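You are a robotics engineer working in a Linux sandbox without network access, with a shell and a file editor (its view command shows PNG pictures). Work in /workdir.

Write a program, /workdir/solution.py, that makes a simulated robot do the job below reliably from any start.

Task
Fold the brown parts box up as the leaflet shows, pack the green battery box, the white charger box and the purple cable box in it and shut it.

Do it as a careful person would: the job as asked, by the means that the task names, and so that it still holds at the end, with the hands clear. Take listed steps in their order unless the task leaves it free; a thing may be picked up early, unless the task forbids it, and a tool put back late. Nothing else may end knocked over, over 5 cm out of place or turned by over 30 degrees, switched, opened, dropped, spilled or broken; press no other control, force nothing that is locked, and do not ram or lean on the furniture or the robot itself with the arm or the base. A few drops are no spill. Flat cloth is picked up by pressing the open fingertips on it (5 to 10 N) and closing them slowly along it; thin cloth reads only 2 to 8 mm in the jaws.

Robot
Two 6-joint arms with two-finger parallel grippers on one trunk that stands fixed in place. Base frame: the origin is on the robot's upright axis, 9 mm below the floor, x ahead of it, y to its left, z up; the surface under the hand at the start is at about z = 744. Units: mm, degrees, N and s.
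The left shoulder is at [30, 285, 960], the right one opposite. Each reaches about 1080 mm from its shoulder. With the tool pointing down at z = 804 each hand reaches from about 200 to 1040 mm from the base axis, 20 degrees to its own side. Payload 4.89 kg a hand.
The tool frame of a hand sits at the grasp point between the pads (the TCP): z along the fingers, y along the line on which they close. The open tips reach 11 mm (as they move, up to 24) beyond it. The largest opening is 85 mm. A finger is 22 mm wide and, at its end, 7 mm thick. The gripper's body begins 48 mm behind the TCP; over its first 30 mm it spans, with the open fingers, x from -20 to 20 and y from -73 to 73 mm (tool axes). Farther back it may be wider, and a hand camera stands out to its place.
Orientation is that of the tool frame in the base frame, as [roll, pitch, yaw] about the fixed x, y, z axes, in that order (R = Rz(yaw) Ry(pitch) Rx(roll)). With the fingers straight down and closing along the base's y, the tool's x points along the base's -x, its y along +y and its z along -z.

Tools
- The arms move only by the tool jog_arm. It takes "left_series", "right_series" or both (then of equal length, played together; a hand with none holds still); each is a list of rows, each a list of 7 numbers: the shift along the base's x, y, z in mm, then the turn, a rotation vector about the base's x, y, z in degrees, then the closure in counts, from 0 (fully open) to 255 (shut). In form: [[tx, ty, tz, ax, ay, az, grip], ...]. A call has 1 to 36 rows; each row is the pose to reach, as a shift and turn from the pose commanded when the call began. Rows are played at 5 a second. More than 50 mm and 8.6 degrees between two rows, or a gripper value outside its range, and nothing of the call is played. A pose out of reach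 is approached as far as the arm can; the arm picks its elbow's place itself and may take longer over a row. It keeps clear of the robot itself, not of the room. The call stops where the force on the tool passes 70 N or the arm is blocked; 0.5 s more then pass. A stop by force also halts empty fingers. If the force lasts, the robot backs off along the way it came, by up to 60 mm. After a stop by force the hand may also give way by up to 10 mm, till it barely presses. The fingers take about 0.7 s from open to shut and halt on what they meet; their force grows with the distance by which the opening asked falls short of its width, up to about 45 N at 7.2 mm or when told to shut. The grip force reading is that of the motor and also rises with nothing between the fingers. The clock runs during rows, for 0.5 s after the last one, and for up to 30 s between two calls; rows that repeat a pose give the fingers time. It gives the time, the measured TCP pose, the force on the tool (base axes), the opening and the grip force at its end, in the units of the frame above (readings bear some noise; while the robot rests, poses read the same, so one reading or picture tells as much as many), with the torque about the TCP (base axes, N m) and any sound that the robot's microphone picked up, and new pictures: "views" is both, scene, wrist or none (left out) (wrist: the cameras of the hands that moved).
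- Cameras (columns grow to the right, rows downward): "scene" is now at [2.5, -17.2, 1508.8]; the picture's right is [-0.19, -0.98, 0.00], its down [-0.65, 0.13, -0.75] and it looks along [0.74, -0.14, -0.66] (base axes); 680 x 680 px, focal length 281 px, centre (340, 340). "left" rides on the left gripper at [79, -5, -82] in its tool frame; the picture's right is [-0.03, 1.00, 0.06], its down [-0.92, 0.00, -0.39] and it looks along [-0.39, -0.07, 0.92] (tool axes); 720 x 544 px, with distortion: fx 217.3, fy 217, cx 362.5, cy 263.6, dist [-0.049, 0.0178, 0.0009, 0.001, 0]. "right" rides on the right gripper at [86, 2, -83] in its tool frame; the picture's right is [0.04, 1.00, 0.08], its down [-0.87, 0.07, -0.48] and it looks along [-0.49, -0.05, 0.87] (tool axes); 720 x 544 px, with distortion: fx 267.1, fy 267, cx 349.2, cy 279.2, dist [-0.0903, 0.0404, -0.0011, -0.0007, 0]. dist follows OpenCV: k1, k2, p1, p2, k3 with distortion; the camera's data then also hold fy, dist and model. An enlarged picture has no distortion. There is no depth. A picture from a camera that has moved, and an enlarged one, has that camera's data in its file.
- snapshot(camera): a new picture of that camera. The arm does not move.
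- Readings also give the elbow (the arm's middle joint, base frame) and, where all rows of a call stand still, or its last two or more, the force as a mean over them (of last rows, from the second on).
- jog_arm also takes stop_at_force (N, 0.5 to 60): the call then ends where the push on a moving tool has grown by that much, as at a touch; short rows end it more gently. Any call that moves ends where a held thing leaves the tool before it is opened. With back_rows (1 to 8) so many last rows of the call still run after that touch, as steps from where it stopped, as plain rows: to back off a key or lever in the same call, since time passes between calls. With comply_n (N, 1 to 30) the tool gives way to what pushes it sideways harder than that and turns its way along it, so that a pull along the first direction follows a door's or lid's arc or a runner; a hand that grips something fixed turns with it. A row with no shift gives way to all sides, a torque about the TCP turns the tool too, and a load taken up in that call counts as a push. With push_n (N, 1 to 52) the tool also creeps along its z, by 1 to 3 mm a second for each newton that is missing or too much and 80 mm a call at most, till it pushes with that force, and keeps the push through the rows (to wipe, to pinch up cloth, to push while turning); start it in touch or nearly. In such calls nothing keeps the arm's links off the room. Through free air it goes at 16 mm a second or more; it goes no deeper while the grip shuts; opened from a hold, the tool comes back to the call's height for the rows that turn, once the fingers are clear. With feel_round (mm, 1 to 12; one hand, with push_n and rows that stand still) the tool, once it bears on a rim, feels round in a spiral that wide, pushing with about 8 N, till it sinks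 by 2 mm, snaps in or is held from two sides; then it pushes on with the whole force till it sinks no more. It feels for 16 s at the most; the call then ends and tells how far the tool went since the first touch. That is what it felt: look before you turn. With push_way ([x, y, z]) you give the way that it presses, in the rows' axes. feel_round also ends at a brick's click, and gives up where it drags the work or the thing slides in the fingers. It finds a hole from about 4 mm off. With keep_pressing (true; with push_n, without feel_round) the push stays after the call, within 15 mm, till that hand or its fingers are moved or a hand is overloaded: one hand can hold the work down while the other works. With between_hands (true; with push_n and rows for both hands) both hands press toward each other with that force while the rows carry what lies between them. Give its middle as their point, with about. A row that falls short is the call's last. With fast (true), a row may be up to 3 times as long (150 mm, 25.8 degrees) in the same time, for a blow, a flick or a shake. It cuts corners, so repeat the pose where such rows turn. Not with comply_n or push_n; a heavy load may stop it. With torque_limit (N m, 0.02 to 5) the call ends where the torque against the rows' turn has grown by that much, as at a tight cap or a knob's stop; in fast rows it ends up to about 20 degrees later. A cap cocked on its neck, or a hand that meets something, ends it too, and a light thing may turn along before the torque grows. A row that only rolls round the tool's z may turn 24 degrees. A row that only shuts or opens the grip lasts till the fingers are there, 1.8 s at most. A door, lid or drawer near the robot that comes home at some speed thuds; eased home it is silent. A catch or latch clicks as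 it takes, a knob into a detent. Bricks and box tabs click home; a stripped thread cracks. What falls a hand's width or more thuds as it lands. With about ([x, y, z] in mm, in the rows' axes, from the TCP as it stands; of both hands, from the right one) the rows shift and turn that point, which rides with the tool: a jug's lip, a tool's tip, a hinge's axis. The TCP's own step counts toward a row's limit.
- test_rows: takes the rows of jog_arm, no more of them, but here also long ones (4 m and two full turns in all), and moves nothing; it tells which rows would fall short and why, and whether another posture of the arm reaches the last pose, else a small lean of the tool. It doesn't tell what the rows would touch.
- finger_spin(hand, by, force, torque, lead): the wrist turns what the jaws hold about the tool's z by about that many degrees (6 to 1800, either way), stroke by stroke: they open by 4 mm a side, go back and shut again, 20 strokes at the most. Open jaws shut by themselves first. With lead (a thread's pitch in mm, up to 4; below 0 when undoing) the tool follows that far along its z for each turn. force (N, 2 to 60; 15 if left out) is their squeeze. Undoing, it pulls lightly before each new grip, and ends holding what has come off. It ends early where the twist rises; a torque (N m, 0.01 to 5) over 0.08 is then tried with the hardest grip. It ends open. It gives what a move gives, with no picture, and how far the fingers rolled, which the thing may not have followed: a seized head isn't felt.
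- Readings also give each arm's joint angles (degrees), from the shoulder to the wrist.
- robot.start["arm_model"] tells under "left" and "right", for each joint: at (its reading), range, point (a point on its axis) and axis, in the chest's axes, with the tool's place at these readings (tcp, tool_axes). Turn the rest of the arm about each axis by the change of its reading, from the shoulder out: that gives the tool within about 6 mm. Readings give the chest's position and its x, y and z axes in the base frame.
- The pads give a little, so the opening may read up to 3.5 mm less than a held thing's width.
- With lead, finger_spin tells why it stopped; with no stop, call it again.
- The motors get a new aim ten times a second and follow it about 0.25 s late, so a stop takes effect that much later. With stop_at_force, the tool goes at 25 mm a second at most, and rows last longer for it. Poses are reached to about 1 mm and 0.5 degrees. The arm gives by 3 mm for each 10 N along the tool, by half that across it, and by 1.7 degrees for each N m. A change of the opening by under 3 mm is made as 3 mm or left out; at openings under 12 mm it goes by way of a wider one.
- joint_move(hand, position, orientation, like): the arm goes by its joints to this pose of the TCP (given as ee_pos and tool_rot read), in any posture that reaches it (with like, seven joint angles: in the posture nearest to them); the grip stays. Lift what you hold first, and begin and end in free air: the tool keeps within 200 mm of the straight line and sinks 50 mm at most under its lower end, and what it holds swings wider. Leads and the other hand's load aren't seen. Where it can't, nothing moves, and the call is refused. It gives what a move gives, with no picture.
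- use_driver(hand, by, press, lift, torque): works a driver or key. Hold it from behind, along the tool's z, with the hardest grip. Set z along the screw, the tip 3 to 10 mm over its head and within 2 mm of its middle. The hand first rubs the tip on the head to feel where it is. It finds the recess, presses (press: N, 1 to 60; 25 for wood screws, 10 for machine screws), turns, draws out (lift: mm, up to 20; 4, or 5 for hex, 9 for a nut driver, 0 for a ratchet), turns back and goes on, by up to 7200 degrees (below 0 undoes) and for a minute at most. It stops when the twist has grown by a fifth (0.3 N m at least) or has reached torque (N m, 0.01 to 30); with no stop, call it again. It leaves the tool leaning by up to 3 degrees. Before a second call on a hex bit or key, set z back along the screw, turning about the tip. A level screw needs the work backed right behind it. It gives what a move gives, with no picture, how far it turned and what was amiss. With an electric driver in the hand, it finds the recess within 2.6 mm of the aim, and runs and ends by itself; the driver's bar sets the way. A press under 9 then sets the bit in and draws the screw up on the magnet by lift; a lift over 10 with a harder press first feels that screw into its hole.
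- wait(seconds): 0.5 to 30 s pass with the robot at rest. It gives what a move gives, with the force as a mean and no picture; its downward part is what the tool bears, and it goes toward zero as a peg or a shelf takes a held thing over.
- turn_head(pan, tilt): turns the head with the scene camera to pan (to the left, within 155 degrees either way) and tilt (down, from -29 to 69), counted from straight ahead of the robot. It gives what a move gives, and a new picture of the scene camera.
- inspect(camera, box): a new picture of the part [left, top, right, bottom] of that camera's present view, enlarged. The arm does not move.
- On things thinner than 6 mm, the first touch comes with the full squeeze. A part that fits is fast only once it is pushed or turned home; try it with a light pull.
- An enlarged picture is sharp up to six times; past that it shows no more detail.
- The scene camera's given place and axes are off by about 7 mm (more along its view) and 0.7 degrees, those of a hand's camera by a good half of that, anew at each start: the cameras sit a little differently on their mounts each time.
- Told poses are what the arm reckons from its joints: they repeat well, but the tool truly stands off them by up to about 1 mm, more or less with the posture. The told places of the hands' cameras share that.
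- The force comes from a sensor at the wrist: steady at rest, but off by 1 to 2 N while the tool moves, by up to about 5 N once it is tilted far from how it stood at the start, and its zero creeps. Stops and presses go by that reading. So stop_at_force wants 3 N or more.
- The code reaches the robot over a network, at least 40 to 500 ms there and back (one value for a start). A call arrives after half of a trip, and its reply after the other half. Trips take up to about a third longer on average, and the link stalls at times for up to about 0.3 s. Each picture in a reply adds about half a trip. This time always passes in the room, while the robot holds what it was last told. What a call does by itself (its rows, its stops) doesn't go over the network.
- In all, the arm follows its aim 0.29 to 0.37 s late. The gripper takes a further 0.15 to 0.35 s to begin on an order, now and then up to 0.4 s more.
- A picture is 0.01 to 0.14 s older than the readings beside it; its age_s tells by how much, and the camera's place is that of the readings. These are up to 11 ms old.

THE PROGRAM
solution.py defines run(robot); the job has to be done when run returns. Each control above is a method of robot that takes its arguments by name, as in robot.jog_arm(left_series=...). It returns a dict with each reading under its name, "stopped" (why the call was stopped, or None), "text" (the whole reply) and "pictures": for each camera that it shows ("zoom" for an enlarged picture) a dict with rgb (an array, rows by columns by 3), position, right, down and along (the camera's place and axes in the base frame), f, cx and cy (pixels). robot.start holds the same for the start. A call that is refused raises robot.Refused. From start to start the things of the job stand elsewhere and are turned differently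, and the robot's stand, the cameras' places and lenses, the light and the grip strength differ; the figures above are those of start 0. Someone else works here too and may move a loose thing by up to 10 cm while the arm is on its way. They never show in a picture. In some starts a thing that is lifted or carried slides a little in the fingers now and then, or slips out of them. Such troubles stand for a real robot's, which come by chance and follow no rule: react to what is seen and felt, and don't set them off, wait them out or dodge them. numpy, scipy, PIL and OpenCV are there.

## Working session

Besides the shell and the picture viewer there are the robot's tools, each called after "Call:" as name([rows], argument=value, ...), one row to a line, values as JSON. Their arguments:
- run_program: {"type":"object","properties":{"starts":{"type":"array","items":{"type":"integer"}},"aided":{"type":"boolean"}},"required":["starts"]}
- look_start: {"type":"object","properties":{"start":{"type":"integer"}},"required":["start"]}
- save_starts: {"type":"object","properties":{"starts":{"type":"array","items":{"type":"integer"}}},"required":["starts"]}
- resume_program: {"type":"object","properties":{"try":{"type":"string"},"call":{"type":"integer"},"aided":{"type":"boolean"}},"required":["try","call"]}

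Start 0 reads:
time: 0.0
left_ee_pos: [531.3, 178.5, 1021.2]
left_tool_rot: [-180.0, 0.0, -179.9]
left_ft_force: [0.0, 0.0, 0.0]
left_ft_torque: [0.0, 0.0, 0.0]
left_grip_width: 85.0
left_finger_force: 0.0
left_joint angles: [12.5, 5.3, 0.0, 102.5, 107.8, 90.0, 12.5]
left_elbow: [97.2, 405.0, 1383.1]
right_ee_pos: [630.4, -414.0, 1082.1]
right_tool_rot: [-180.0, 0.0, -179.9]
right_ft_force: [0.0, 0.0, 0.0]
right_ft_torque: [0.0, 0.0, 0.0]
right_grip_width: 85.0
right_finger_force: 0.0
right_joint angles: [-13.0, 9.0, 0.0, 89.2, 98.2, 90.0, -13.1]
right_elbow: [126.0, -428.1, 1380.3]
chest position: [0.0, 0.2, 960.1]
chest axes: [[1.0, 0.0, 0.0], [0.0, 1.0, 0.0], [0.0, 0.0, 1.0]]
head pan, tilt: [-11.0, 41.5]
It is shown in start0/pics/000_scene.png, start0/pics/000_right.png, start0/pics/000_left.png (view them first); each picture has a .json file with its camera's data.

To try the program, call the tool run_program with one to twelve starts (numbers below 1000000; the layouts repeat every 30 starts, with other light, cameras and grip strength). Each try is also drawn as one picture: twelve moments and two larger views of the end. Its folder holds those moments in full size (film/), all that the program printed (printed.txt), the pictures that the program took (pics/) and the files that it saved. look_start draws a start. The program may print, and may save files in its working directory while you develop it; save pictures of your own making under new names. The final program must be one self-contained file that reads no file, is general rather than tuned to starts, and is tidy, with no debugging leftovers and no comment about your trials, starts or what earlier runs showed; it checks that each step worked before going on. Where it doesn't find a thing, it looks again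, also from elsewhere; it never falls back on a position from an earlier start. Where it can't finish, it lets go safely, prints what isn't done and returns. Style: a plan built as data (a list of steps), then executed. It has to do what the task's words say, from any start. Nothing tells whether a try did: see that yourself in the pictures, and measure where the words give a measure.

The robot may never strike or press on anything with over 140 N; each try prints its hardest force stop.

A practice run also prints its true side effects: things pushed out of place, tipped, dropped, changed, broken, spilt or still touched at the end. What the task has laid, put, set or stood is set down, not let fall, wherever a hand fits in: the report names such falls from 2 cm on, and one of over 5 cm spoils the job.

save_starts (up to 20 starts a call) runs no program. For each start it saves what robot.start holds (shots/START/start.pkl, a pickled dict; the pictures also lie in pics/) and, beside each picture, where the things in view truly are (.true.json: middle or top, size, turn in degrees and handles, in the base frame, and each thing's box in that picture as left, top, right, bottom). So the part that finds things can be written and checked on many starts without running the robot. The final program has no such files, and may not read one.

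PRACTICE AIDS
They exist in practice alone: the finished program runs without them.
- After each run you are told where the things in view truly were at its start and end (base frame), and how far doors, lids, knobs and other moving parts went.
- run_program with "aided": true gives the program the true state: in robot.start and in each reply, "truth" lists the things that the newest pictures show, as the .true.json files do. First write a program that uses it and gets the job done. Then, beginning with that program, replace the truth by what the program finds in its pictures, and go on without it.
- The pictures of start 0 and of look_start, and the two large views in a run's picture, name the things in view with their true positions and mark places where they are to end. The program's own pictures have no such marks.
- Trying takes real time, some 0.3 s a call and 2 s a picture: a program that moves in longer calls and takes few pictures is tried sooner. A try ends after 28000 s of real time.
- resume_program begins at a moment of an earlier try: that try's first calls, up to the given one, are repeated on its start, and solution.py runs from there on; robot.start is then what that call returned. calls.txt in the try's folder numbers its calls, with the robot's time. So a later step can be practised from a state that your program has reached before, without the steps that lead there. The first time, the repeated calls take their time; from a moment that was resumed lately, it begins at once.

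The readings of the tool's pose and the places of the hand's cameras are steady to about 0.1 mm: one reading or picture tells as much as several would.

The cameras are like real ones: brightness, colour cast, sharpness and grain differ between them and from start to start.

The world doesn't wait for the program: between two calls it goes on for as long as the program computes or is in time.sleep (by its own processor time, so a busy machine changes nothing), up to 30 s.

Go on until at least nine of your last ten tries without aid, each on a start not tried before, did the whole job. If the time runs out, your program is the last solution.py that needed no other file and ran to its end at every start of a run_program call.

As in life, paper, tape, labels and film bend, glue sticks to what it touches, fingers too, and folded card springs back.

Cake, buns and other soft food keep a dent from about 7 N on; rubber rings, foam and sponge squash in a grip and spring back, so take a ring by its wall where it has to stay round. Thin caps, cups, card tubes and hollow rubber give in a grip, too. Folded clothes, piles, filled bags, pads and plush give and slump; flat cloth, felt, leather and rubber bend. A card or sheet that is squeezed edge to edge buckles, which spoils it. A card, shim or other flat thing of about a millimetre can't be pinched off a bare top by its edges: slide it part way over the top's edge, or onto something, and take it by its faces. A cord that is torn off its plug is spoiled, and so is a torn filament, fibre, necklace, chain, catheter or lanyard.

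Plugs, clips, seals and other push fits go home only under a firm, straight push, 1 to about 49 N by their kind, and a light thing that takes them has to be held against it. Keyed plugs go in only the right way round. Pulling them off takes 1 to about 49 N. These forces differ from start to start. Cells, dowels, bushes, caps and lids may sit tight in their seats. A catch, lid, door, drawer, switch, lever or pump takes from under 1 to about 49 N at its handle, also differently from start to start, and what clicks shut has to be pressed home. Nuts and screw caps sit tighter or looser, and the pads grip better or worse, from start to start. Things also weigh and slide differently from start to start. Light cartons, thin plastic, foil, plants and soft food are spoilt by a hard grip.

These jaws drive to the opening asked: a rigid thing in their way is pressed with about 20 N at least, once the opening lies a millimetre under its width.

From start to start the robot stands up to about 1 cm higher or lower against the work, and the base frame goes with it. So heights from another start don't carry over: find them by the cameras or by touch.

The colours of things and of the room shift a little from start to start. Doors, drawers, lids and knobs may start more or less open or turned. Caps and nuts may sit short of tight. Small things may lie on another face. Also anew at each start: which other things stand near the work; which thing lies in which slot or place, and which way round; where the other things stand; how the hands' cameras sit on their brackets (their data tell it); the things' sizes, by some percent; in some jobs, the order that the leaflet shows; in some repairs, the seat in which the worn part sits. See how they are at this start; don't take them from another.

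```bash
cd /workdir; ls -laR . | head -50; cat start0/pics/*.json; nproc; free -g; python3 --version
```

```text
.:
total 16
drwxr-xr-x  4 agent agent 4096 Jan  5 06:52 .
drwxr-xr-x 22 root  root  4096 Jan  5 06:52 ..
drwxr-xr-x  2 agent agent 4096 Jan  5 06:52 pics
drwxr-xr-x  3 agent agent 4096 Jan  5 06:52 start0

./pics:
total 8
drwxr-xr-x 2 agent agent 4096 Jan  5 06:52 .
drwxr-xr-x 4 agent agent 4096 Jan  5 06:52 ..

./start0:
total 12
drwxr-xr-x 3 agent agent 4096 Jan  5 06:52 .
drwxr-xr-x 4 agent agent 4096 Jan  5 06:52 ..
drwxr-xr-x 2 agent agent 4096 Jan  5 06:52 pics

./start0/pics:
total 1464
drwxr-xr-x 2 agent agent   4096 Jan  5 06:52 .
drwxr-xr-x 3 agent agent   4096 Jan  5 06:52 ..
-rw-r--r-- 1 agent agent    273 Jan  1  1970 000_left.json
-rw-r--r-- 1 agent agent 517377 Jan  1  1970 000_left.png
-rw-r--r-- 1 agent agent    278 Jan  1  1970 000_right.json
-rw-r--r-- 1 agent agent 436429 Jan  1  1970 000_right.png
-rw-r--r-- 1 agent agent    193 Jan  1  1970 000_scene.json
-rw-r--r-- 1 agent agent 516267 Jan  1  1970 000_scene.png
{"position": [452.7, 173.6, 1103.6], "right": [0.0299, 0.9977, -0.0614], "down": [0.9199, -0.0034, 0.392], "along": [0.3909, -0.0682, -0.9179], "f": 217.3, "cx": 362.5, "cy": 263.6, "fy": 217.0, "dist": [-0.049, 0.0178, 0.0009, 0.001, 0], "model": "radial", "age_s": 0.119}{"position": [544.8, -413.3, 1165.9], "right": [-0.0406, 0.9962, -0.0764], "down": [0.873, 0.0726, 0.4824], "along": [0.4862, -0.0472, -0.8726], "f": 267.1, "cx": 349.2, "cy": 279.2, "fy": 267.0, "dist": [-0.0903, 0.0404, -0.0011, -0.0007, 0], "model": "radial", "age_s": 0.119}{"position": [2.5, -17.2, 1508.8], "right": [-0.1903, -0.9817, 0.0], "down": [-0.6499, 0.126, -0.7495], "along": [0.7358, -0.1426, -0.662], "f": 280.8, "cx": 340.0, "cy": 340.0, "age_s":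 0.124}2
               total        used        free      shared  buff/cache   available
Mem:               3           0           3           0           0           3
Swap:              0           0           0
Python 3.13.15
```

View /workdir/start0/pics/000_scene.png

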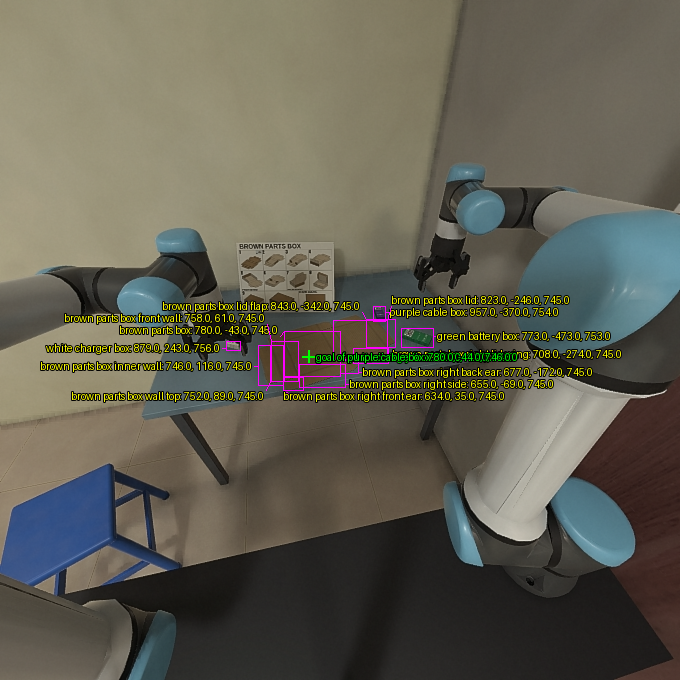

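View /workdir/start0/pics/000_right.png

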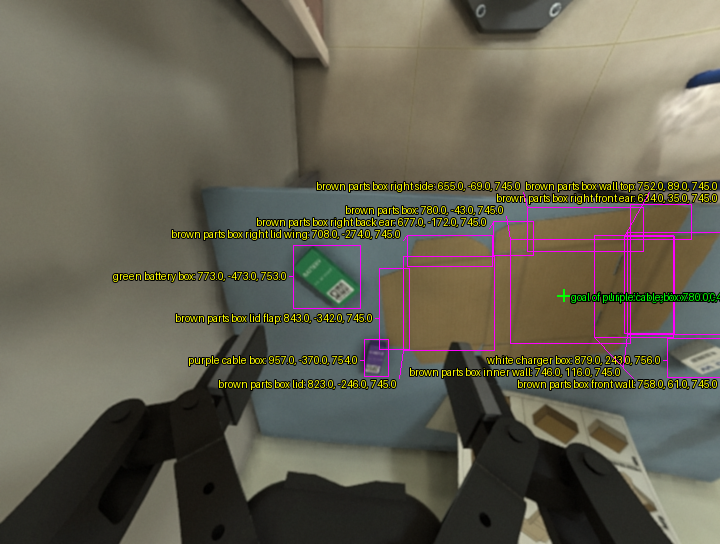

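View /workdir/start0/pics/000_left.png

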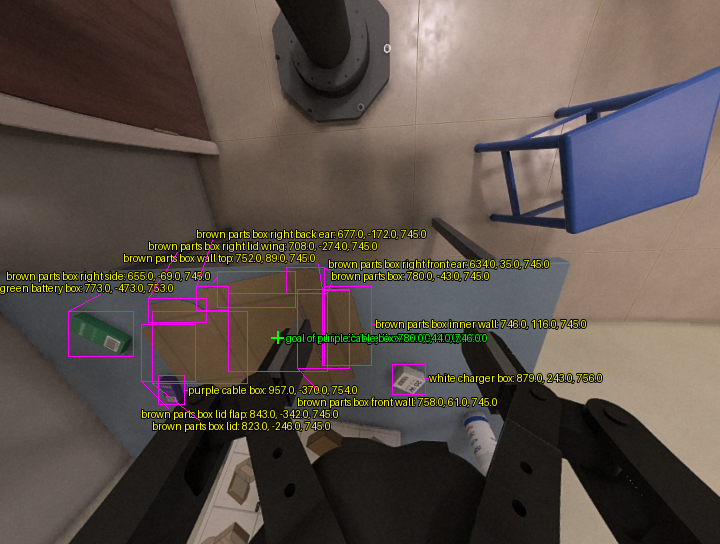

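Call:
save_starts(starts=[0,1,2,3,4,5,6,7,8,9,10,11,12,13,14,15,16,17,18,19])

```text
shots/0: start.pkl, pics/000_scene.true.json, pics/000_right.true.json, pics/000_left.true.json
shots/1: start.pkl, pics/000_scene.true.json, pics/000_right.true.json, pics/000_left.true.json
shots/2: start.pkl, pics/000_scene.true.json, pics/000_right.true.json, pics/000_left.true.json
shots/3: start.pkl, pics/000_scene.true.json, pics/000_right.true.json, pics/000_left.true.json
shots/4: start.pkl, pics/000_scene.true.json, pics/000_right.true.json, pics/000_left.true.json
shots/5: start.pkl, pics/000_scene.true.json, pics/000_right.true.json, pics/000_left.true.json
shots/6: start.pkl, pics/000_scene.true.json, pics/000_right.true.json, pics/000_left.true.json
shots/7: start.pkl, pics/000_scene.true.json, pics/000_right.true.json, pics/000_left.true.json
shots/8: start.pkl, pics/000_scene.true.json, pics/000_right.true.json, pics/000_left.true.json
shots/9: start.pkl, pics/000_scene.true.json, pics/000_right.true.json, pics/000_left.true.json
shots/10: start.pkl, pics/000_scene.true.json, pics/000_right.true.json, pics/000_left.true.json
shots/11: start.pkl, pics/000_scene.true.json, pics/000_right.true.json, pics/000_left.true.json
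shots/12: start.pkl, pics/000_scene.true.json, pics/000_right.true.json, pics/000_left.true.json
shots/13: start.pkl, pics/000_scene.true.json, pics/000_right.true.json, pics/000_left.true.json
shots/14: start.pkl, pics/000_scene.true.json, pics/000_right.true.json, pics/000_left.true.json
shots/15: start.pkl, pics/000_scene.true.json, pics/000_right.true.json, pics/000_left.true.json
shots/16: start.pkl, pics/000_scene.true.json, pics/000_right.true.json, pics/000_left.true.json
shots/17: start.pkl, pics/000_scene.true.json, pics/000_right.true.json, pics/000_left.true.json
shots/18: start.pkl, pics/000_scene.true.json, pics/000_right.true.json, pics/000_left.true.json
shots/19: start.pkl, pics/000_scene.true.json, pics/000_right.true.json, pics/000_left.true.json
```

```bash
cd /workdir; ls -R shots/0; cat shots/0/pics/000_scene.true.json; echo; python3 -c "
import pickle
s=pickle.load(open('shots/0/start.pkl','rb'))
for k,v in s.items():
    if k!='pictures': print(k,':',v)
for k,v in s['pictures'].items():
    print(k,{a:(b if a!='rgb' else b.shape) for a,b in v.items()})
"; pip list 2>/dev/null
```

```text
shots/0:
pics
start.pkl

shots/0/pics:
000_left.json
000_left.png
000_left.true.json
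000_right.json
000_right.png
000_right.true.json
000_scene.json
000_scene.png
000_scene.true.json
{"time_s": 0.0, "things": [{"name": "brown parts box", "centre": [780.0, -43.0, 745.0], "size": [202.0, 159.0, 2.0], "yaw": -168.0, "tilt": 0, "foot_top_z": [744.0, 746.0], "box": [284, 331, 340, 376]}, {"name": "green battery box", "centre": [773.0, -473.0, 753.0], "size": [54.0, 113.0, 18.0], "yaw": 139.0, "tilt": 0, "foot_top_z": [744.0, 762.0], "box": [401, 328, 433, 347]}, {"name": "brown parts box inside", "top": [780.0, -44.0, 746.0], "size": [176.0, 126.0], "yaw": -168.0}, {"name": "white charger box", "centre": [879.0, 243.0, 756.0], "size": [49.0, 55.0, 23.0], "yaw": -28.0, "tilt": 0, "foot_top_z": [744.0, 767.0], "box": [226, 341, 240, 350]}, {"name": "purple cable box", "centre": [957.0, -370.0, 754.0], "size": [35.0, 82.0, 19.0], "yaw": 86.0, "tilt": 0, "foot_top_z": [744.0, 763.0], "box": [373, 306, 385, 321]}, {"name": "brown parts box right front ear", "centre": [634.0, 35.0, 745.0], "handles": [[633.0, 58.0, 745.0]], "moves": "turns", "axis": [0.98, 0.21, 0.0], "pivot": [639.0, 6.0, 745.0], "now": -0.0, "shut_open": [90.0, 0.0], "box": [283, 377, 303, 390]}, {"name": "brown parts box inner wall", "centre": [746.0, 116.0, 745.0], "handles": [[742.0, 133.0, 745.0]], "moves": "turns", "axis": [0.98, 0.21, 0.0], "pivot": [751.0, 91.0, 745.0], "now": -0.0, "shut_open": [90.0, 0.0], "box": [258, 345, 283, 385]}, {"name": "brown parts box wall top", "centre": [752.0, 89.0, 745.0], "moves": "turns", "axis": [0.98, 0.21, 0.0], "pivot": [752.0, 86.0, 745.0], "now": -0.0, "shut_open": [90.0, 0.0], "box": [270, 345, 284, 381]}, {"name": "brown parts box right lid wing", "centre": [708.0, -274.0, 745.0], "handles": [[695.0, -289.0, 745.0]], "moves": "turns", "axis": [-0.21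, 0.98, 0.0], "pivot": [727.0, -266.0, 745.0], "now": 0.0, "shut_open": [90.0, 0.0], "box": [353, 348, 388, 363]}, {"name": "brown parts box front wall", "centre": [758.0, 61.0, 745.0], "moves": "turns", "axis": [0.98, 0.21, 0.0], "pivot": [763.0, 35.0, 745.0], "now": -0.0, "shut_open": [90.0, 0.0], "box": [271, 341, 298, 381]}, {"name": "brown parts box right side", "centre": [655.0, -69.0, 745.0], "moves": "turns", "axis": [-0.21, 0.98, 0.0], "pivot": [681.0, -64.0, 745.0], "now": 0.0, "shut_open": [90.0, 0.0], "box": [299, 364, 345, 387]}, {"name": "brown parts box lid flap", "centre": [843.0, -342.0, 745.0], "handles": [[846.0, -356.0, 745.0]], "moves": "turns", "axis": [-0.98, -0.21, 0.0], "pivot": [839.0, -320.0, 745.0], "now": 0.0, "shut_open": [90.0, 0.0], "box": [366, 319, 395, 347]}, {"name": "brown parts box right back ear", "centre": [677.0, -172.0, 745.0], "handles": [[686.0, -191.0, 745.0]], "moves": "turns", "axis": [-0.98, -0.21, 0.0], "pivot": [671.0, -145.0, 745.0], "now": 0.0, "shut_open": [90.0, 0.0], "box": [340, 360, 358, 373]}, {"name": "brown parts box lid", "centre": [823.0, -246.0, 745.0], "moves": "turns", "axis": [-0.98, -0.21, 0.0], "pivot": [807.0, -171.0, 745.0], "now": 0.0, "shut_open": [90.0, 0.0], "box": [333, 320, 387, 359]}]}
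stopped : None
text : time: 0.0
left_ee_pos: [531.3, 178.5, 1021.2]
left_tool_rot: [-180.0, 0.0, -179.9]
left_ft_force: [0.0, 0.0, 0.0]
left_ft_torque: [0.0, 0.0, 0.0]
left_grip_width: 85.0
left_finger_force: 0.0
left_joint angles: [12.5, 5.3, 0.0, 102.5, 107.8, 90.0, 12.5]
left_elbow: [97.2, 405.0, 1383.1]
right_ee_pos: [630.4, -414.0, 1082.1]
right_tool_rot: [-180.0, 0.0, -179.9]
right_ft_force: [0.0, 0.0, 0.0]
right_ft_torque: [0.0, 0.0, 0.0]
right_grip_width: 85.0
right_finger_force: 0.0
right_joint angles: [-13.0, 9.0, 0.0, 89.2, 98.2, 90.0, -13.1]
right_elbow: [126.0, -428.1, 1380.3]
chest position: [0.0, 0.2, 960.1]
chest axes: [[1.0, 0.0, 0.0], [0.0, 1.0, 0.0], [0.0, 0.0, 1.0]]
head pan, tilt: [-11.0, 41.5]
time : 0.0
left_ee_pos : [531.3, 178.5, 1021.2]
left_tool_rot : [-180.0, 0.0, -179.9]
left_ft_force : [0.0, 0.0, 0.0]
left_ft_torque : [0.0, 0.0, 0.0]
left_grip_width : 85.0
left_finger_force : 0.0
left_joint angles : [12.5, 5.3, 0.0, 102.5, 107.8, 90.0, 12.5]
left_elbow : [97.2, 405.0, 1383.1]
right_ee_pos : [630.4, -414.0, 1082.1]
right_tool_rot : [-180.0, 0.0, -179.9]
right_ft_force : [0.0, 0.0, 0.0]
right_ft_torque : [0.0, 0.0, 0.0]
right_grip_width : 85.0
right_finger_force : 0.0
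right_joint angles : [-13.0, 9.0, 0.0, 89.2, 98.2, 90.0, -13.1]
right_elbow : [126.0, -428.1, 1380.3]
chest position : [0.0, 0.2, 960.1]
chest axes : [[1.0, 0.0, 0.0], [0.0, 1.0, 0.0], [0.0, 0.0, 1.0]]
head pan, tilt : [-11.0, 41.5]
arm_model : {'left': {'at': [12.49, 5.28, 0.0, 102.5, 107.8, 90.04, 12.54], 'range': [[-170.0, 170.0], [-95.0, 112.0], [0.0, 0.0], [2.0, 164.0], [-66.0, 273.0], [-170.0, 170.0], [-175.0, 175.0]], 'point': [[60.0, 420.0, 0.0], [30.2, 285.3, 0.0], [30.2, 285.3, 0.0], [96.7, 404.7, 423.2], [461.1, 324.0, 303.5], [433.6, 200.0, 303.5], [531.3, 178.5, 203.5]], 'axis': [[0.0, 0.0, -1.0], [0.2162, 0.9764, 0.0], [0.0, 0.0, 0.0], [0.2162, 0.9764, 0.0], [-0.2162, -0.9764, 0.0], [0.9764, -0.2162, 0.0003], [-0.0005, -0.0005, 1.0]], 'slides': [False, False, False, False, False, False, False], 'tcp': [531.4, 178.5, 61.5], 'tool_axes': [[-1.0, -0.001, -0.0005], [-0.001, 1.0, 0.0005], [0.0005, 0.0005, -1.0]]}, 'right': {'at': [-13.0, 8.97, 0.0, 89.18, 98.17, 89.99, -13.06], 'range': [[-170.0, 170.0], [-95.0, 112.0], [0.0, 0.0], [2.0, 164.0], [-66.0, 273.0], [-170.0, 170.0], [-175.0, 175.0]], 'point': [[60.0, -420.0, 0.0], [91.0, -285.5, 0.0], [91.0, -285.5, 0.0], [126.1, -428.1, 419.8], [504.2, -515.4, 364.2], [532.8, -391.6, 364.2], [630.3, -414.1, 264.3]], 'axis': [[0.0, 0.0, 1.0], [0.225, 0.9744, 0.0], [0.0, 0.0, 0.0], [0.225, 0.9744, 0.0], [-0.225, -0.9744, 0.0], [-0.9744, 0.225, -0.0004], [0.0004, 0.0001, -1.0]], 'slides': [False, False, False, False, False, False, False], 'tcp': [630.3, -414.1, 122.2], 'tool_axes': [[-1.0, -0.001, -0.0004], [-0.001, 1.0, 0.0001], [0.0004, 0.0001, -1.0]]}}
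scene {'position': array([   2.5,  -17.2, 1508.8]), 'right': array([-0.1903, -0.9817,  0.    ]), 'down': array([-0.6499,  0.126 , -0.7495]), 'along': array([ 0.7358, -0.1426, -0.662 ]), 'f': 280.8, 'cx': 340.0, 'cy': 340.0, 'age_s': 0.124, 'rgb': (680, 680, 3)}
right {'position': array([ 544.8, -413.3, 1165.9]), 'right': array([-0.0406,  0.9962, -0.0764]), 'down': array([0.873 , 0.0726, 0.4824]), 'along': array([ 0.4862, -0.0472, -0.8726]), 'f': 267.1, 'cx': 349.2, 'cy': 279.2, 'fy': 267.0, 'dist': array([-0.0903,  0.0404, -0.0011, -0.0007,  0.    ]), 'model': 'radial', 'age_s': 0.119, 'rgb': (544, 720, 3)}
left {'position': array([ 452.7,  173.6, 1103.6]), 'right': array([ 0.0299,  0.9977, -0.0614]), 'down': array([ 0.9199, -0.0034,  0.392 ]), 'along': array([ 0.3909, -0.0682, -0.9179]), 'f': 217.3, 'cx': 362.5, 'cy': 263.6, 'fy': 217.0, 'dist': array([-0.049 ,  0.0178,  0.0009,  0.001 ,  0.    ]), 'model': 'radial', 'age_s': 0.119, 'rgb': (544, 720, 3)}
```

Call:
save_starts(starts=[20,21,22,23,24,25,26,27,28,29])

```text
shots/20: start.pkl, pics/000_scene.true.json, pics/000_right.true.json, pics/000_left.true.json
shots/21: start.pkl, pics/000_scene.true.json, pics/000_right.true.json, pics/000_left.true.json
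shots/22: start.pkl, pics/000_scene.true.json, pics/000_right.true.json, pics/000_left.true.json
shots/23: start.pkl, pics/000_scene.true.json, pics/000_right.true.json, pics/000_left.true.json
shots/24: start.pkl, pics/000_scene.true.json, pics/000_right.true.json, pics/000_left.true.json
shots/25: start.pkl, pics/000_scene.true.json, pics/000_right.true.json, pics/000_left.true.json
shots/26: start.pkl, pics/000_scene.true.json, pics/000_right.true.json, pics/000_left.true.json
shots/27: start.pkl, pics/000_scene.true.json, pics/000_right.true.json, pics/000_left.true.json
shots/28: start.pkl, pics/000_scene.true.json, pics/000_right.true.json, pics/000_left.true.json
shots/29: start.pkl, pics/000_scene.true.json, pics/000_right.true.json, pics/000_left.true.json
```

```bash
cd /workdir; mkdir -p dev; cat > dev/summ.py <<'E'
import json,pickle
for s in range(30):
    th={}
    for c in ['scene','left','right']:
        for t in json.load(open(f'shots/{s}/pics/000_{c}.true.json'))['things']:
            th[t['name']]=t
    st=pickle.load(open(f'shots/{s}/start.pkl','rb'))
    b=th['brown parts box']
    print(s,'box',b['centre'],b['size'],b['yaw'],'ins',th.get('brown parts box inside',{}).get('size'), 'L',st['left_ee_pos'],st['left_tool_rot'][2],'R',st['right_ee_pos'],st['right_tool_rot'][2])
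    for n,t in th.items():
        if not n.startswith('brown'):
            print('     ',n,t.get('centre'),t.get('size'),t.get('yaw'),t.get('tilt'))
E
python3 dev/summ.py; python3 -c "
from PIL import Image
ims=[Image.open(f'shots/{s}/pics/000_scene.png').crop((170,200,510,440)).resize((510,360)) for s in range(30)]
for k in range(3):
    W=Image.new('RGB',(510*3,360*4))
    for i,im in enumerate(ims[k*12:k*12+12]): W.paste(im,((i%3)*510,(i//3)*360))
    W.save(f'dev/m{k}.png')
"; python3 -c "import mujoco" ; python3 -c "import matplotlib; print(matplotlib.__version__)"; python3 -c "import cv2,scipy,numpy; print(cv2.__version__,scipy.__version__,numpy.__version__)"; which gcc g++ cc
```

```text
0 box [780.0, -43.0, 745.0] [202.0, 159.0, 2.0] -168.0 ins [176.0, 126.0] L [531.3, 178.5, 1021.2] -179.9 R [630.4, -414.0, 1082.1] -179.9
      green battery box [773.0, -473.0, 753.0] [54.0, 113.0, 18.0] 139.0 0
      white charger box [879.0, 243.0, 756.0] [49.0, 55.0, 23.0] -28.0 0
      purple cable box [957.0, -370.0, 754.0] [35.0, 82.0, 19.0] 86.0 0
1 box [811.0, -73.0, 737.0] [202.0, 159.0, 2.0] 15.0 ins [176.0, 126.0] L [552.5, 94.8, 1007.5] -180.0 R [522.4, -365.5, 997.3] 180.0
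      green battery box [726.0, 351.0, 745.0] [46.0, 97.0, 18.0] 1.0 0
      white charger box [967.0, -461.0, 747.0] [44.0, 50.0, 22.0] -61.0 0
      purple cable box [1070.0, -421.0, 745.0] [39.0, 90.0, 18.0] 15.0 0
      alcohol spray bottle [802.0, -573.0, 840.0] [98.0, 56.0, 208.0] -19.0 0
2 box [820.0, 93.0, 744.0] [202.0, 159.0, 2.0] 153.0 ins [176.0, 126.0] L [606.7, 180.3, 1083.4] 179.9 R [546.4, -264.6, 1026.1] 180.0
      green battery box [1077.0, -462.0, 750.0] [47.0, 99.0, 16.0] 130.0 0
      white charger box [832.0, -312.0, 755.0] [43.0, 48.0, 24.0] 4.0 0
      purple cable box [915.0, 361.0, 752.0] [36.0, 85.0, 19.0] 51.0 0
3 box [826.0, -64.0, 742.0] [202.0, 159.0, 2.0] -173.0 ins [176.0, 126.0] L [633.9, 165.7, 1013.7] -180.0 R [551.4, -427.9, 1040.6] 180.0
      green battery box [844.0, 216.0, 749.0] [47.0, 100.0, 17.0] -155.0 0
      white charger box [843.0, -464.0, 754.0] [48.0, 55.0, 25.0] 13.0 0
      purple cable box [737.0, -468.0, 750.0] [41.0, 95.0, 17.0] -109.0 0
4 box [787.0, -104.0, 742.0] [202.0, 159.0, 2.0] -145.0 ins [176.0, 126.0] L [643.8, 60.1, 1011.5] 180.0 R [489.0, -405.2, 1023.1] -180.0
      green battery box [820.0, 207.0, 749.0] [47.0, 98.0, 17.0] 153.0 0
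      white charger box [710.0, -389.0, 754.0] [43.0, 49.0, 26.0] 6.0 0
      purple cable box [746.0, -630.0, 749.0] [36.0, 83.0, 17.0] -78.0 0
5 box [796.0, 9.0, 741.0] [202.0, 159.0, 2.0] -165.0 ins [176.0, 126.0] L [516.6, 217.9, 1038.9] -180.0 R [585.9, -290.2, 1067.3] -180.0
      green battery box [746.0, 343.0, 749.0] [49.0, 104.0, 18.0] -22.0 0
      white charger box [1094.0, -364.0, 752.0] [45.0, 51.0, 24.0] 103.0 0
      purple cable box [882.0, -463.0, 750.0] [41.0, 95.0, 19.0] -119.0 0
6 box [815.0, -236.0, 732.0] [202.0, 159.0, 2.0] 145.0 ins [176.0, 126.0] L [558.5, -47.3, 1045.1] 180.0 R [490.3, -601.1, 1068.6] -179.9
      green battery box [825.0, 76.0, 740.0] [47.0, 99.0, 18.0] -159.0 0
      white charger box [618.0, -738.0, 743.0] [43.0, 49.0, 23.0] 84.0 0
      purple cable box [718.0, -729.0, 740.0] [39.0, 91.0, 18.0] -141.0 0
7 box [778.0, -71.0, 744.0] [202.0, 159.0, 2.0] 171.0 ins [176.0, 126.0] L [646.7, 145.3, 997.8] -180.0 R [456.1, -327.4, 1051.1] -180.0
      green battery box [813.0, -422.0, 753.0] [53.0, 112.0, 18.0] 112.0 3
      white charger box [975.0, -323.0, 754.0] [49.0, 56.0, 22.0] 15.0 0
      purple cable box [914.0, 243.0, 752.0] [35.0, 82.0, 17.0] -160.0 0
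8 box [804.0, -107.0, 731.0] [202.0, 159.0, 2.0] 158.0 ins [176.0, 126.0] L [550.5, 106.9, 1010.9] -179.9 R [485.0, -372.7, 1063.2] 180.0
      green battery box [800.0, 237.0, 739.0] [53.0, 112.0, 18.0] 4.0 0
      white charger box [841.0, -463.0, 742.0] [44.0, 50.0, 23.0] 92.0 0
      purple cable box [891.0, -636.0, 739.0] [36.0, 83.0, 17.0] -13.0 0
9 box [846.0, -173.0, 728.0] [202.0, 159.0, 2.0] 161.0 ins [176.0, 126.0] L [560.6, 25.5, 1051.8] -179.9 R [544.7, -362.7, 1048.1] 179.9
      green battery box [885.0, 150.0, 736.0] [47.0, 98.0, 17.0] -101.0 0
      white charger box [971.0, -508.0, 740.0] [46.0, 52.0, 25.0] -154.0 0
      purple cable box [642.0, -520.0, 737.0] [39.0, 91.0, 19.0] 75.0 0
10 box [764.0, -187.0, 743.0] [202.0, 159.0, 2.0] 158.0 ins [176.0, 126.0] L [635.6, -1.1, 1008.1] 179.9 R [552.7, -448.6, 999.5] 180.0
      green battery box [570.0, -600.0, 751.0] [48.0, 101.0, 17.0] 152.0 0
      white charger box [985.0, -471.0, 755.0] [48.0, 55.0, 26.0] 129.0 0
      purple cable box [812.0, 205.0, 750.0] [41.0, 95.0, 17.0] 9.0 0
11 box [802.0, -36.0, 734.0] [202.0, 159.0, 2.0] 160.0 ins [176.0, 126.0] L [684.1, 231.4, 1012.2] 180.0 R [664.9, -327.7, 993.9] -180.0
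      green battery box [863.0, -420.0, 741.0] [54.0, 113.0, 17.0] -141.0 0
      white charger box [1088.0, -295.0, 744.0] [48.0, 54.0, 23.0] 147.0 0
      purple cable box [830.0, 254.0, 743.0] [39.0, 90.0, 19.0] 48.0 0
      alcohol spray bottle [782.0, 468.0, 837.0] [98.0, 56.0, 208.0] 9.0 0
12 box [712.0, -356.0, 729.0] [202.0, 159.0, 2.0] 120.0 ins [176.0, 126.0] L [559.0, -40.1, 1061.1] -180.0 R [421.5, -486.4, 1065.3] 180.0
      green battery box [681.0, -771.0, 737.0] [50.0, 106.0, 18.0] -33.0 0
      white charger box [882.0, 124.0, 740.0] [49.0, 56.0, 24.0] -23.0 0
      purple cable box [784.0, -751.0, 736.0] [35.0, 81.0, 17.0] 171.0 0
13 box [821.0, -135.0, 734.0] [202.0, 159.0, 2.0] 21.0 ins [176.0, 126.0] L [557.9, 56.3, 1033.1] -180.0 R [680.8, -397.3, 1032.4] -180.0
      green battery box [809.0, -559.0, 742.0] [47.0, 99.0, 18.0] 58.0 0
      white charger box [852.0, -408.0, 744.0] [48.0, 54.0, 23.0] 133.0 0
      purple cable box [827.0, 275.0, 742.0] [38.0, 89.0, 17.0] 94.0 0
14 box [780.0, 15.0, 738.0] [202.0, 159.0, 2.0] -155.0 ins [176.0, 126.0] L [669.0, 237.5, 973.3] -180.0 R [493.3, -265.2, 1075.1] -179.8
      green battery box [794.0, -425.0, 746.0] [47.0, 98.0, 17.0] -151.0 0
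      white charger box [938.0, -345.0, 749.0] [44.0, 50.0, 23.0] 139.0 0
      purple cable box [708.0, 353.0, 747.0] [38.0, 88.0, 19.0] -27.0 0
      alcohol spray bottle [911.0, 506.0, 841.0] [98.0, 56.0, 208.0] 161.0 0
15 box [828.0, -104.0, 744.0] [202.0, 159.0, 2.0] 140.0 ins [176.0, 126.0] L [643.8, 65.6, 1015.1] 180.0 R [418.3, -373.3, 1055.2] -180.0
      green battery box [800.0, -434.0, 752.0] [49.0, 103.0, 18.0] -72.0 0
      white charger box [724.0, -555.0, 754.0] [48.0, 54.0, 23.0] 139.0 0
      purple cable box [885.0, 198.0, 752.0] [35.0, 82.0, 18.0] 80.0 0
16 box [841.0, -156.0, 736.0] [202.0, 159.0, 2.0] 27.0 ins [176.0, 126.0] L [542.2, 142.2, 1009.6] -180.0 R [681.4, -407.8, 1027.0] -179.9
      green battery box [726.0, -439.0, 743.0] [47.0, 98.0, 16.0] 100.0 0
      white charger box [921.0, -406.0, 747.0] [45.0, 51.0, 24.0] -17.0 0
      purple cable box [805.0, 208.0, 744.0] [41.0, 94.0, 19.0] 156.0 0
      alcohol spray bottle [718.0, -637.0, 839.0] [98.0, 56.0, 208.0] 160.0 0
17 box [818.0, 33.0, 734.0] [202.0, 159.0, 2.0] 169.0 ins [176.0, 126.0] L [686.7, 194.4, 1013.2] -179.9 R [523.2, -348.5, 1021.3] 180.0
      green battery box [787.0, 293.0, 741.0] [53.0, 112.0, 16.0] 98.0 0
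      white charger box [697.0, -475.0, 746.0] [50.0, 56.0, 26.0] -175.0 0
      purple cable box [755.0, -435.0, 742.0] [37.0, 85.0, 18.0] -178.0 0
18 box [767.0, -168.0, 730.0] [202.0, 159.0, 2.0] 167.0 ins [176.0, 126.0] L [552.7, 92.7, 1056.5] -180.0 R [571.5, -437.7, 1017.9] 180.0
      green battery box [673.0, 109.0, 737.0] [47.0, 98.0, 16.0] -141.0 0
      white charger box [888.0, -478.0, 742.0] [43.0, 48.0, 25.0] 179.0 0
      purple cable box [828.0, -593.0, 739.0] [35.0, 82.0, 18.0] -44.0 0
19 box [754.0, 63.0, 736.0] [202.0, 159.0, 2.0] 175.0 ins [176.0, 126.0] L [512.6, 228.0, 1059.1] 180.0 R [576.0, -275.4, 1054.4] 180.0
      green battery box [752.0, 441.0, 743.0] [50.0, 105.0, 16.0] -56.0 0
      white charger box [1003.0, -277.0, 746.0] [43.0, 49.0, 23.0] -103.0 0
      purple cable box [711.0, -358.0, 744.0] [39.0, 91.0, 17.0] -168.0 0
20 box [828.0, -22.0, 734.0] [202.0, 159.0, 2.0] -178.0 ins [176.0, 126.0] L [548.5, 115.8, 1032.2] 180.0 R [502.7, -351.0, 1018.3] -180.0
      green battery box [874.0, 253.0, 741.0] [54.0, 114.0, 16.0] -45.0 0
      white charger box [895.0, -402.0, 745.0] [49.0, 55.0, 24.0] -114.0 0
      purple cable box [663.0, -482.0, 742.0] [37.0, 85.0, 18.0] 123.0 0
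21 box [796.0, -224.0, 741.0] [202.0, 159.0, 2.0] -5.0 ins [176.0, 126.0] L [607.5, 73.9, 1037.6] 180.0 R [598.3, -528.2, 1071.4] -180.0
      green battery box [790.0, 266.0, 749.0] [49.0, 103.0, 18.0] -118.0 0
      white charger box [941.0, -529.0, 753.0] [44.0, 50.0, 25.0] -139.0 0
      purple cable box [796.0, -537.0, 749.0] [36.0, 83.0, 17.0] -16.0 0
      alcohol spray bottle [690.0, -696.0, 844.0] [98.0, 56.0, 208.0] -160.0 0
22 box [739.0, 2.0, 743.0] [202.0, 159.0, 2.0] 180.0 ins [176.0, 126.0] L [589.2, 113.1, 1036.1] 180.0 R [605.0, -339.3, 986.6] -180.0
      green battery box [701.0, -423.0, 751.0] [54.0, 114.0, 18.0] 22.0 0
      white charger box [837.0, 376.0, 754.0] [47.0, 54.0, 25.0] 25.0 0
      purple cable box [838.0, -507.0, 751.0] [36.0, 83.0, 19.0] -150.0 0
23 box [756.0, 81.0, 738.0] [202.0, 159.0, 2.0] -164.0 ins [176.0, 126.0] L [638.8, 226.4, 974.7] 180.0 R [532.5, -175.1, 1070.7] 180.0
      green battery box [854.0, 302.0, 746.0] [47.0, 98.0, 18.0] 80.0 0
      white charger box [994.0, -261.0, 750.0] [47.0, 53.0, 25.0] 65.0 0
      purple cable box [880.0, -343.0, 746.0] [38.0, 88.0, 17.0] 71.0 0
24 box [780.0, 13.0, 745.0] [202.0, 159.0, 2.0] -168.0 ins [176.0, 126.0] L [543.8, 135.7, 1043.7] 180.0 R [666.7, -359.1, 1000.6] 180.0
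      green battery box [775.0, 268.0, 753.0] [52.0, 109.0, 17.0] 36.0 0
      white charger box [875.0, -355.0, 756.0] [45.0, 50.0, 23.0] -45.0 0
      purple cable box [869.0, -448.0, 753.0] [37.0, 85.0, 17.0] -76.0 0
25 box [807.0, -208.0, 731.0] [202.0, 159.0, 2.0] 163.0 ins [176.0, 126.0] L [556.9, 65.6, 1047.0] 180.0 R [575.4, -456.8, 1054.0] 179.9
      green battery box [936.0, -534.0, 738.0] [47.0, 98.0, 17.0] 108.0 0
      white charger box [674.0, -428.0, 744.0] [45.0, 51.0, 23.0] -76.0 0
      purple cable box [915.0, 149.0, 739.0] [40.0, 93.0, 19.0] -70.0 0
26 box [580.0, 494.0, 742.0] [202.0, 159.0, 2.0] -123.0 ins [176.0, 126.0] L [458.8, 481.6, 1059.3] 179.8 R [466.5, 84.6, 1040.4] 180.0
      green battery box [984.0, 190.0, 749.0] [50.0, 105.0, 16.0] -98.0 0
      white charger box [711.0, 199.0, 754.0] [48.0, 54.0, 25.0] -164.0 0
      purple cable box [505.0, 732.0, 750.0] [37.0, 86.0, 18.0] 120.0 0
27 box [811.0, -118.0, 737.0] [202.0, 159.0, 2.0] -166.0 ins [176.0, 126.0] L [619.5, 62.0, 977.3] -180.0 R [473.1, -417.0, 1052.9] 180.0
      green battery box [757.0, -487.0, 745.0] [49.0, 104.0, 18.0] -165.0 0
      white charger box [916.0, -553.0, 748.0] [48.0, 54.0, 23.0] 56.0 0
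      purple cable box [948.0, 127.0, 746.0] [38.0, 88.0, 19.0] 171.0 0
28 box [758.0, 49.0, 731.0] [202.0, 159.0, 2.0] 179.0 ins [176.0, 126.0] L [666.4, 262.0, 1044.0] 179.9 R [508.3, -235.6, 1052.9] 179.9
      green battery box [787.0, 334.0, 739.0] [51.0, 108.0, 17.0] 11.0 0
      white charger box [681.0, -449.0, 741.0] [46.0, 52.0, 22.0] 109.0 0
      purple cable box [773.0, -392.0, 739.0] [35.0, 82.0, 18.0] -149.0 0
      alcohol spray bottle [954.0, 507.0, 834.0] [98.0, 56.0, 208.0] -51.0 0
29 box [795.0, 21.0, 728.0] [202.0, 159.0, 2.0] 176.0 ins [176.0, 126.0] L [566.8, 231.9, 1051.5] -180.0 R [579.5, -259.4, 1030.5] 180.0
      green battery box [695.0, -421.0, 736.0] [52.0, 110.0, 18.0] -173.0 0
      white charger box [815.0, -336.0, 739.0] [43.0, 48.0, 24.0] -85.0 0
      purple cable box [886.0, 243.0, 736.0] [36.0, 83.0, 17.0] 106.0 0
4.12.0 1.16.1 2.3.5Traceback (most recent call last):
  File "<string>", line 1, in <module>
    import matplotlib; print(matplotlib.__version__)
    ^^^^^^^^^^^^^^^^^
ModuleNotFoundError: No module named 'matplotlib'
which: no gcc in (/usr/local/sbin:/usr/local/bin:/usr/sbin:/usr/bin:/sbin:/bin)
which: no g++ in (/usr/local/sbin:/usr/local/bin:/usr/sbin:/usr/bin:/sbin:/bin)
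which: no cc in (/usr/local/sbin:/usr/local/bin:/usr/sbin:/usr/bin:/sbin:/bin)
```

View /workdir/dev/m0.png

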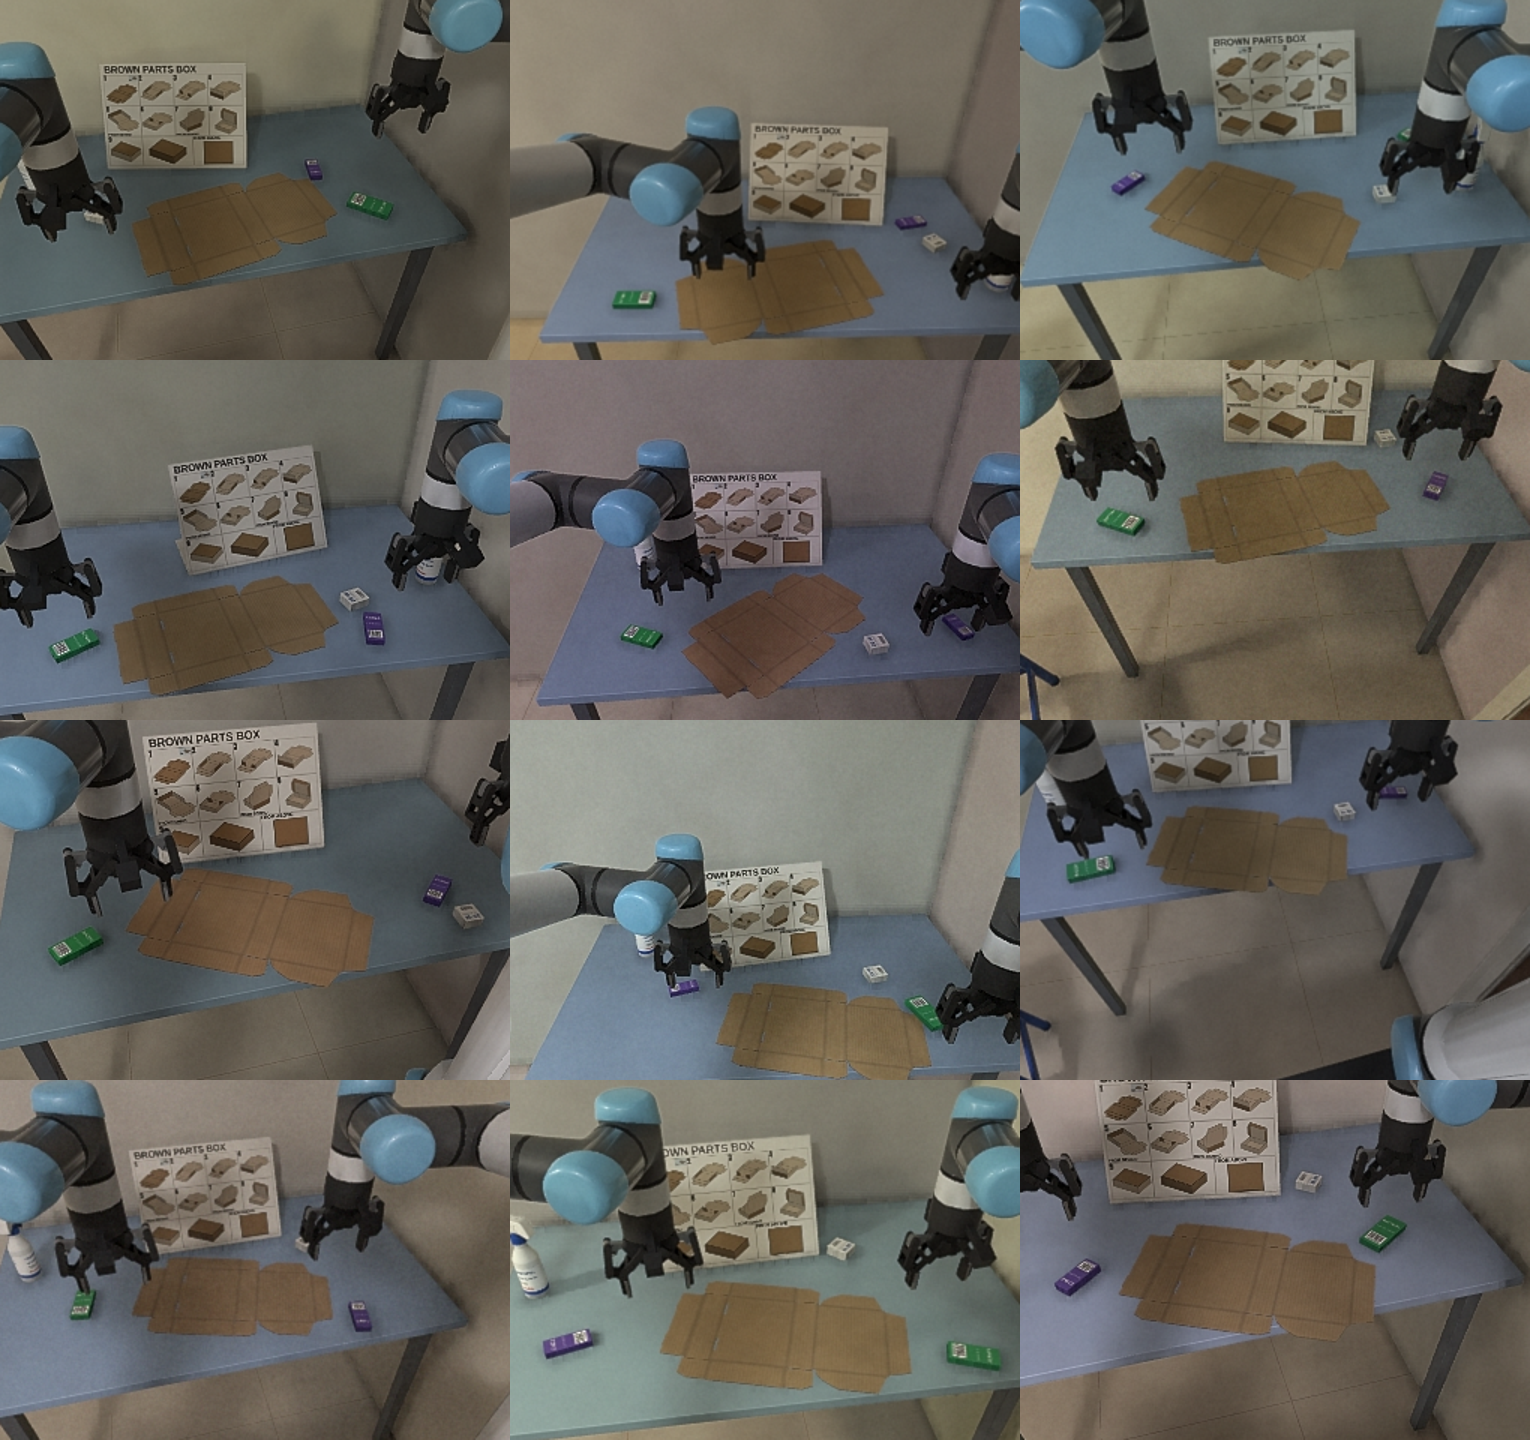

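```bash
cd /workdir; cat > solution.py <<'E'
import numpy as np
def run(robot):
    r=robot.inspect(camera='scene',box=[230,230,343,320])
    r=robot.inspect(camera='scene',box=[250,310,330,400])
    r=robot.inspect(camera='scene',box=[320,300,400,390])
    # left hand above the blank
    rows=[[(i+1)*280/8,-(i+1)*200/8,-(i+1)*60/8,0,0,0,0] for i in range(8)]
    r=robot.jog_arm(left_series=rows,views='wrist'); print(r['text'])
    r=robot.inspect(camera='left',box=[200,60,480,280])
    print({k:v for k,v in r['pictures']['zoom'].items() if k!='rgb'})
    rows=[[0,0,0,0,-(i+1)*6,0,0] for i in range(12)]
    r=robot.jog_arm(left_series=rows,views='wrist'); print(r['text'])
    r=robot.inspect(camera='left',box=[250,60,600,330])
E
python3 -c "import mujoco; print(mujoco.__version__)"; python3 - <<'E'
import pkgutil
print(sorted(m.name for m in pkgutil.iter_modules() if 'site-packages' in str(getattr(m.module_finder,'path',''))))
E
```

```text
3.10.0
['OpenGL', 'PIL', 'absl', 'etils', 'fsspec', 'glfw', 'importlib_resources', 'mujoco', 'numpy', 'scipy', 'typing_extensions', 'zipp']
```

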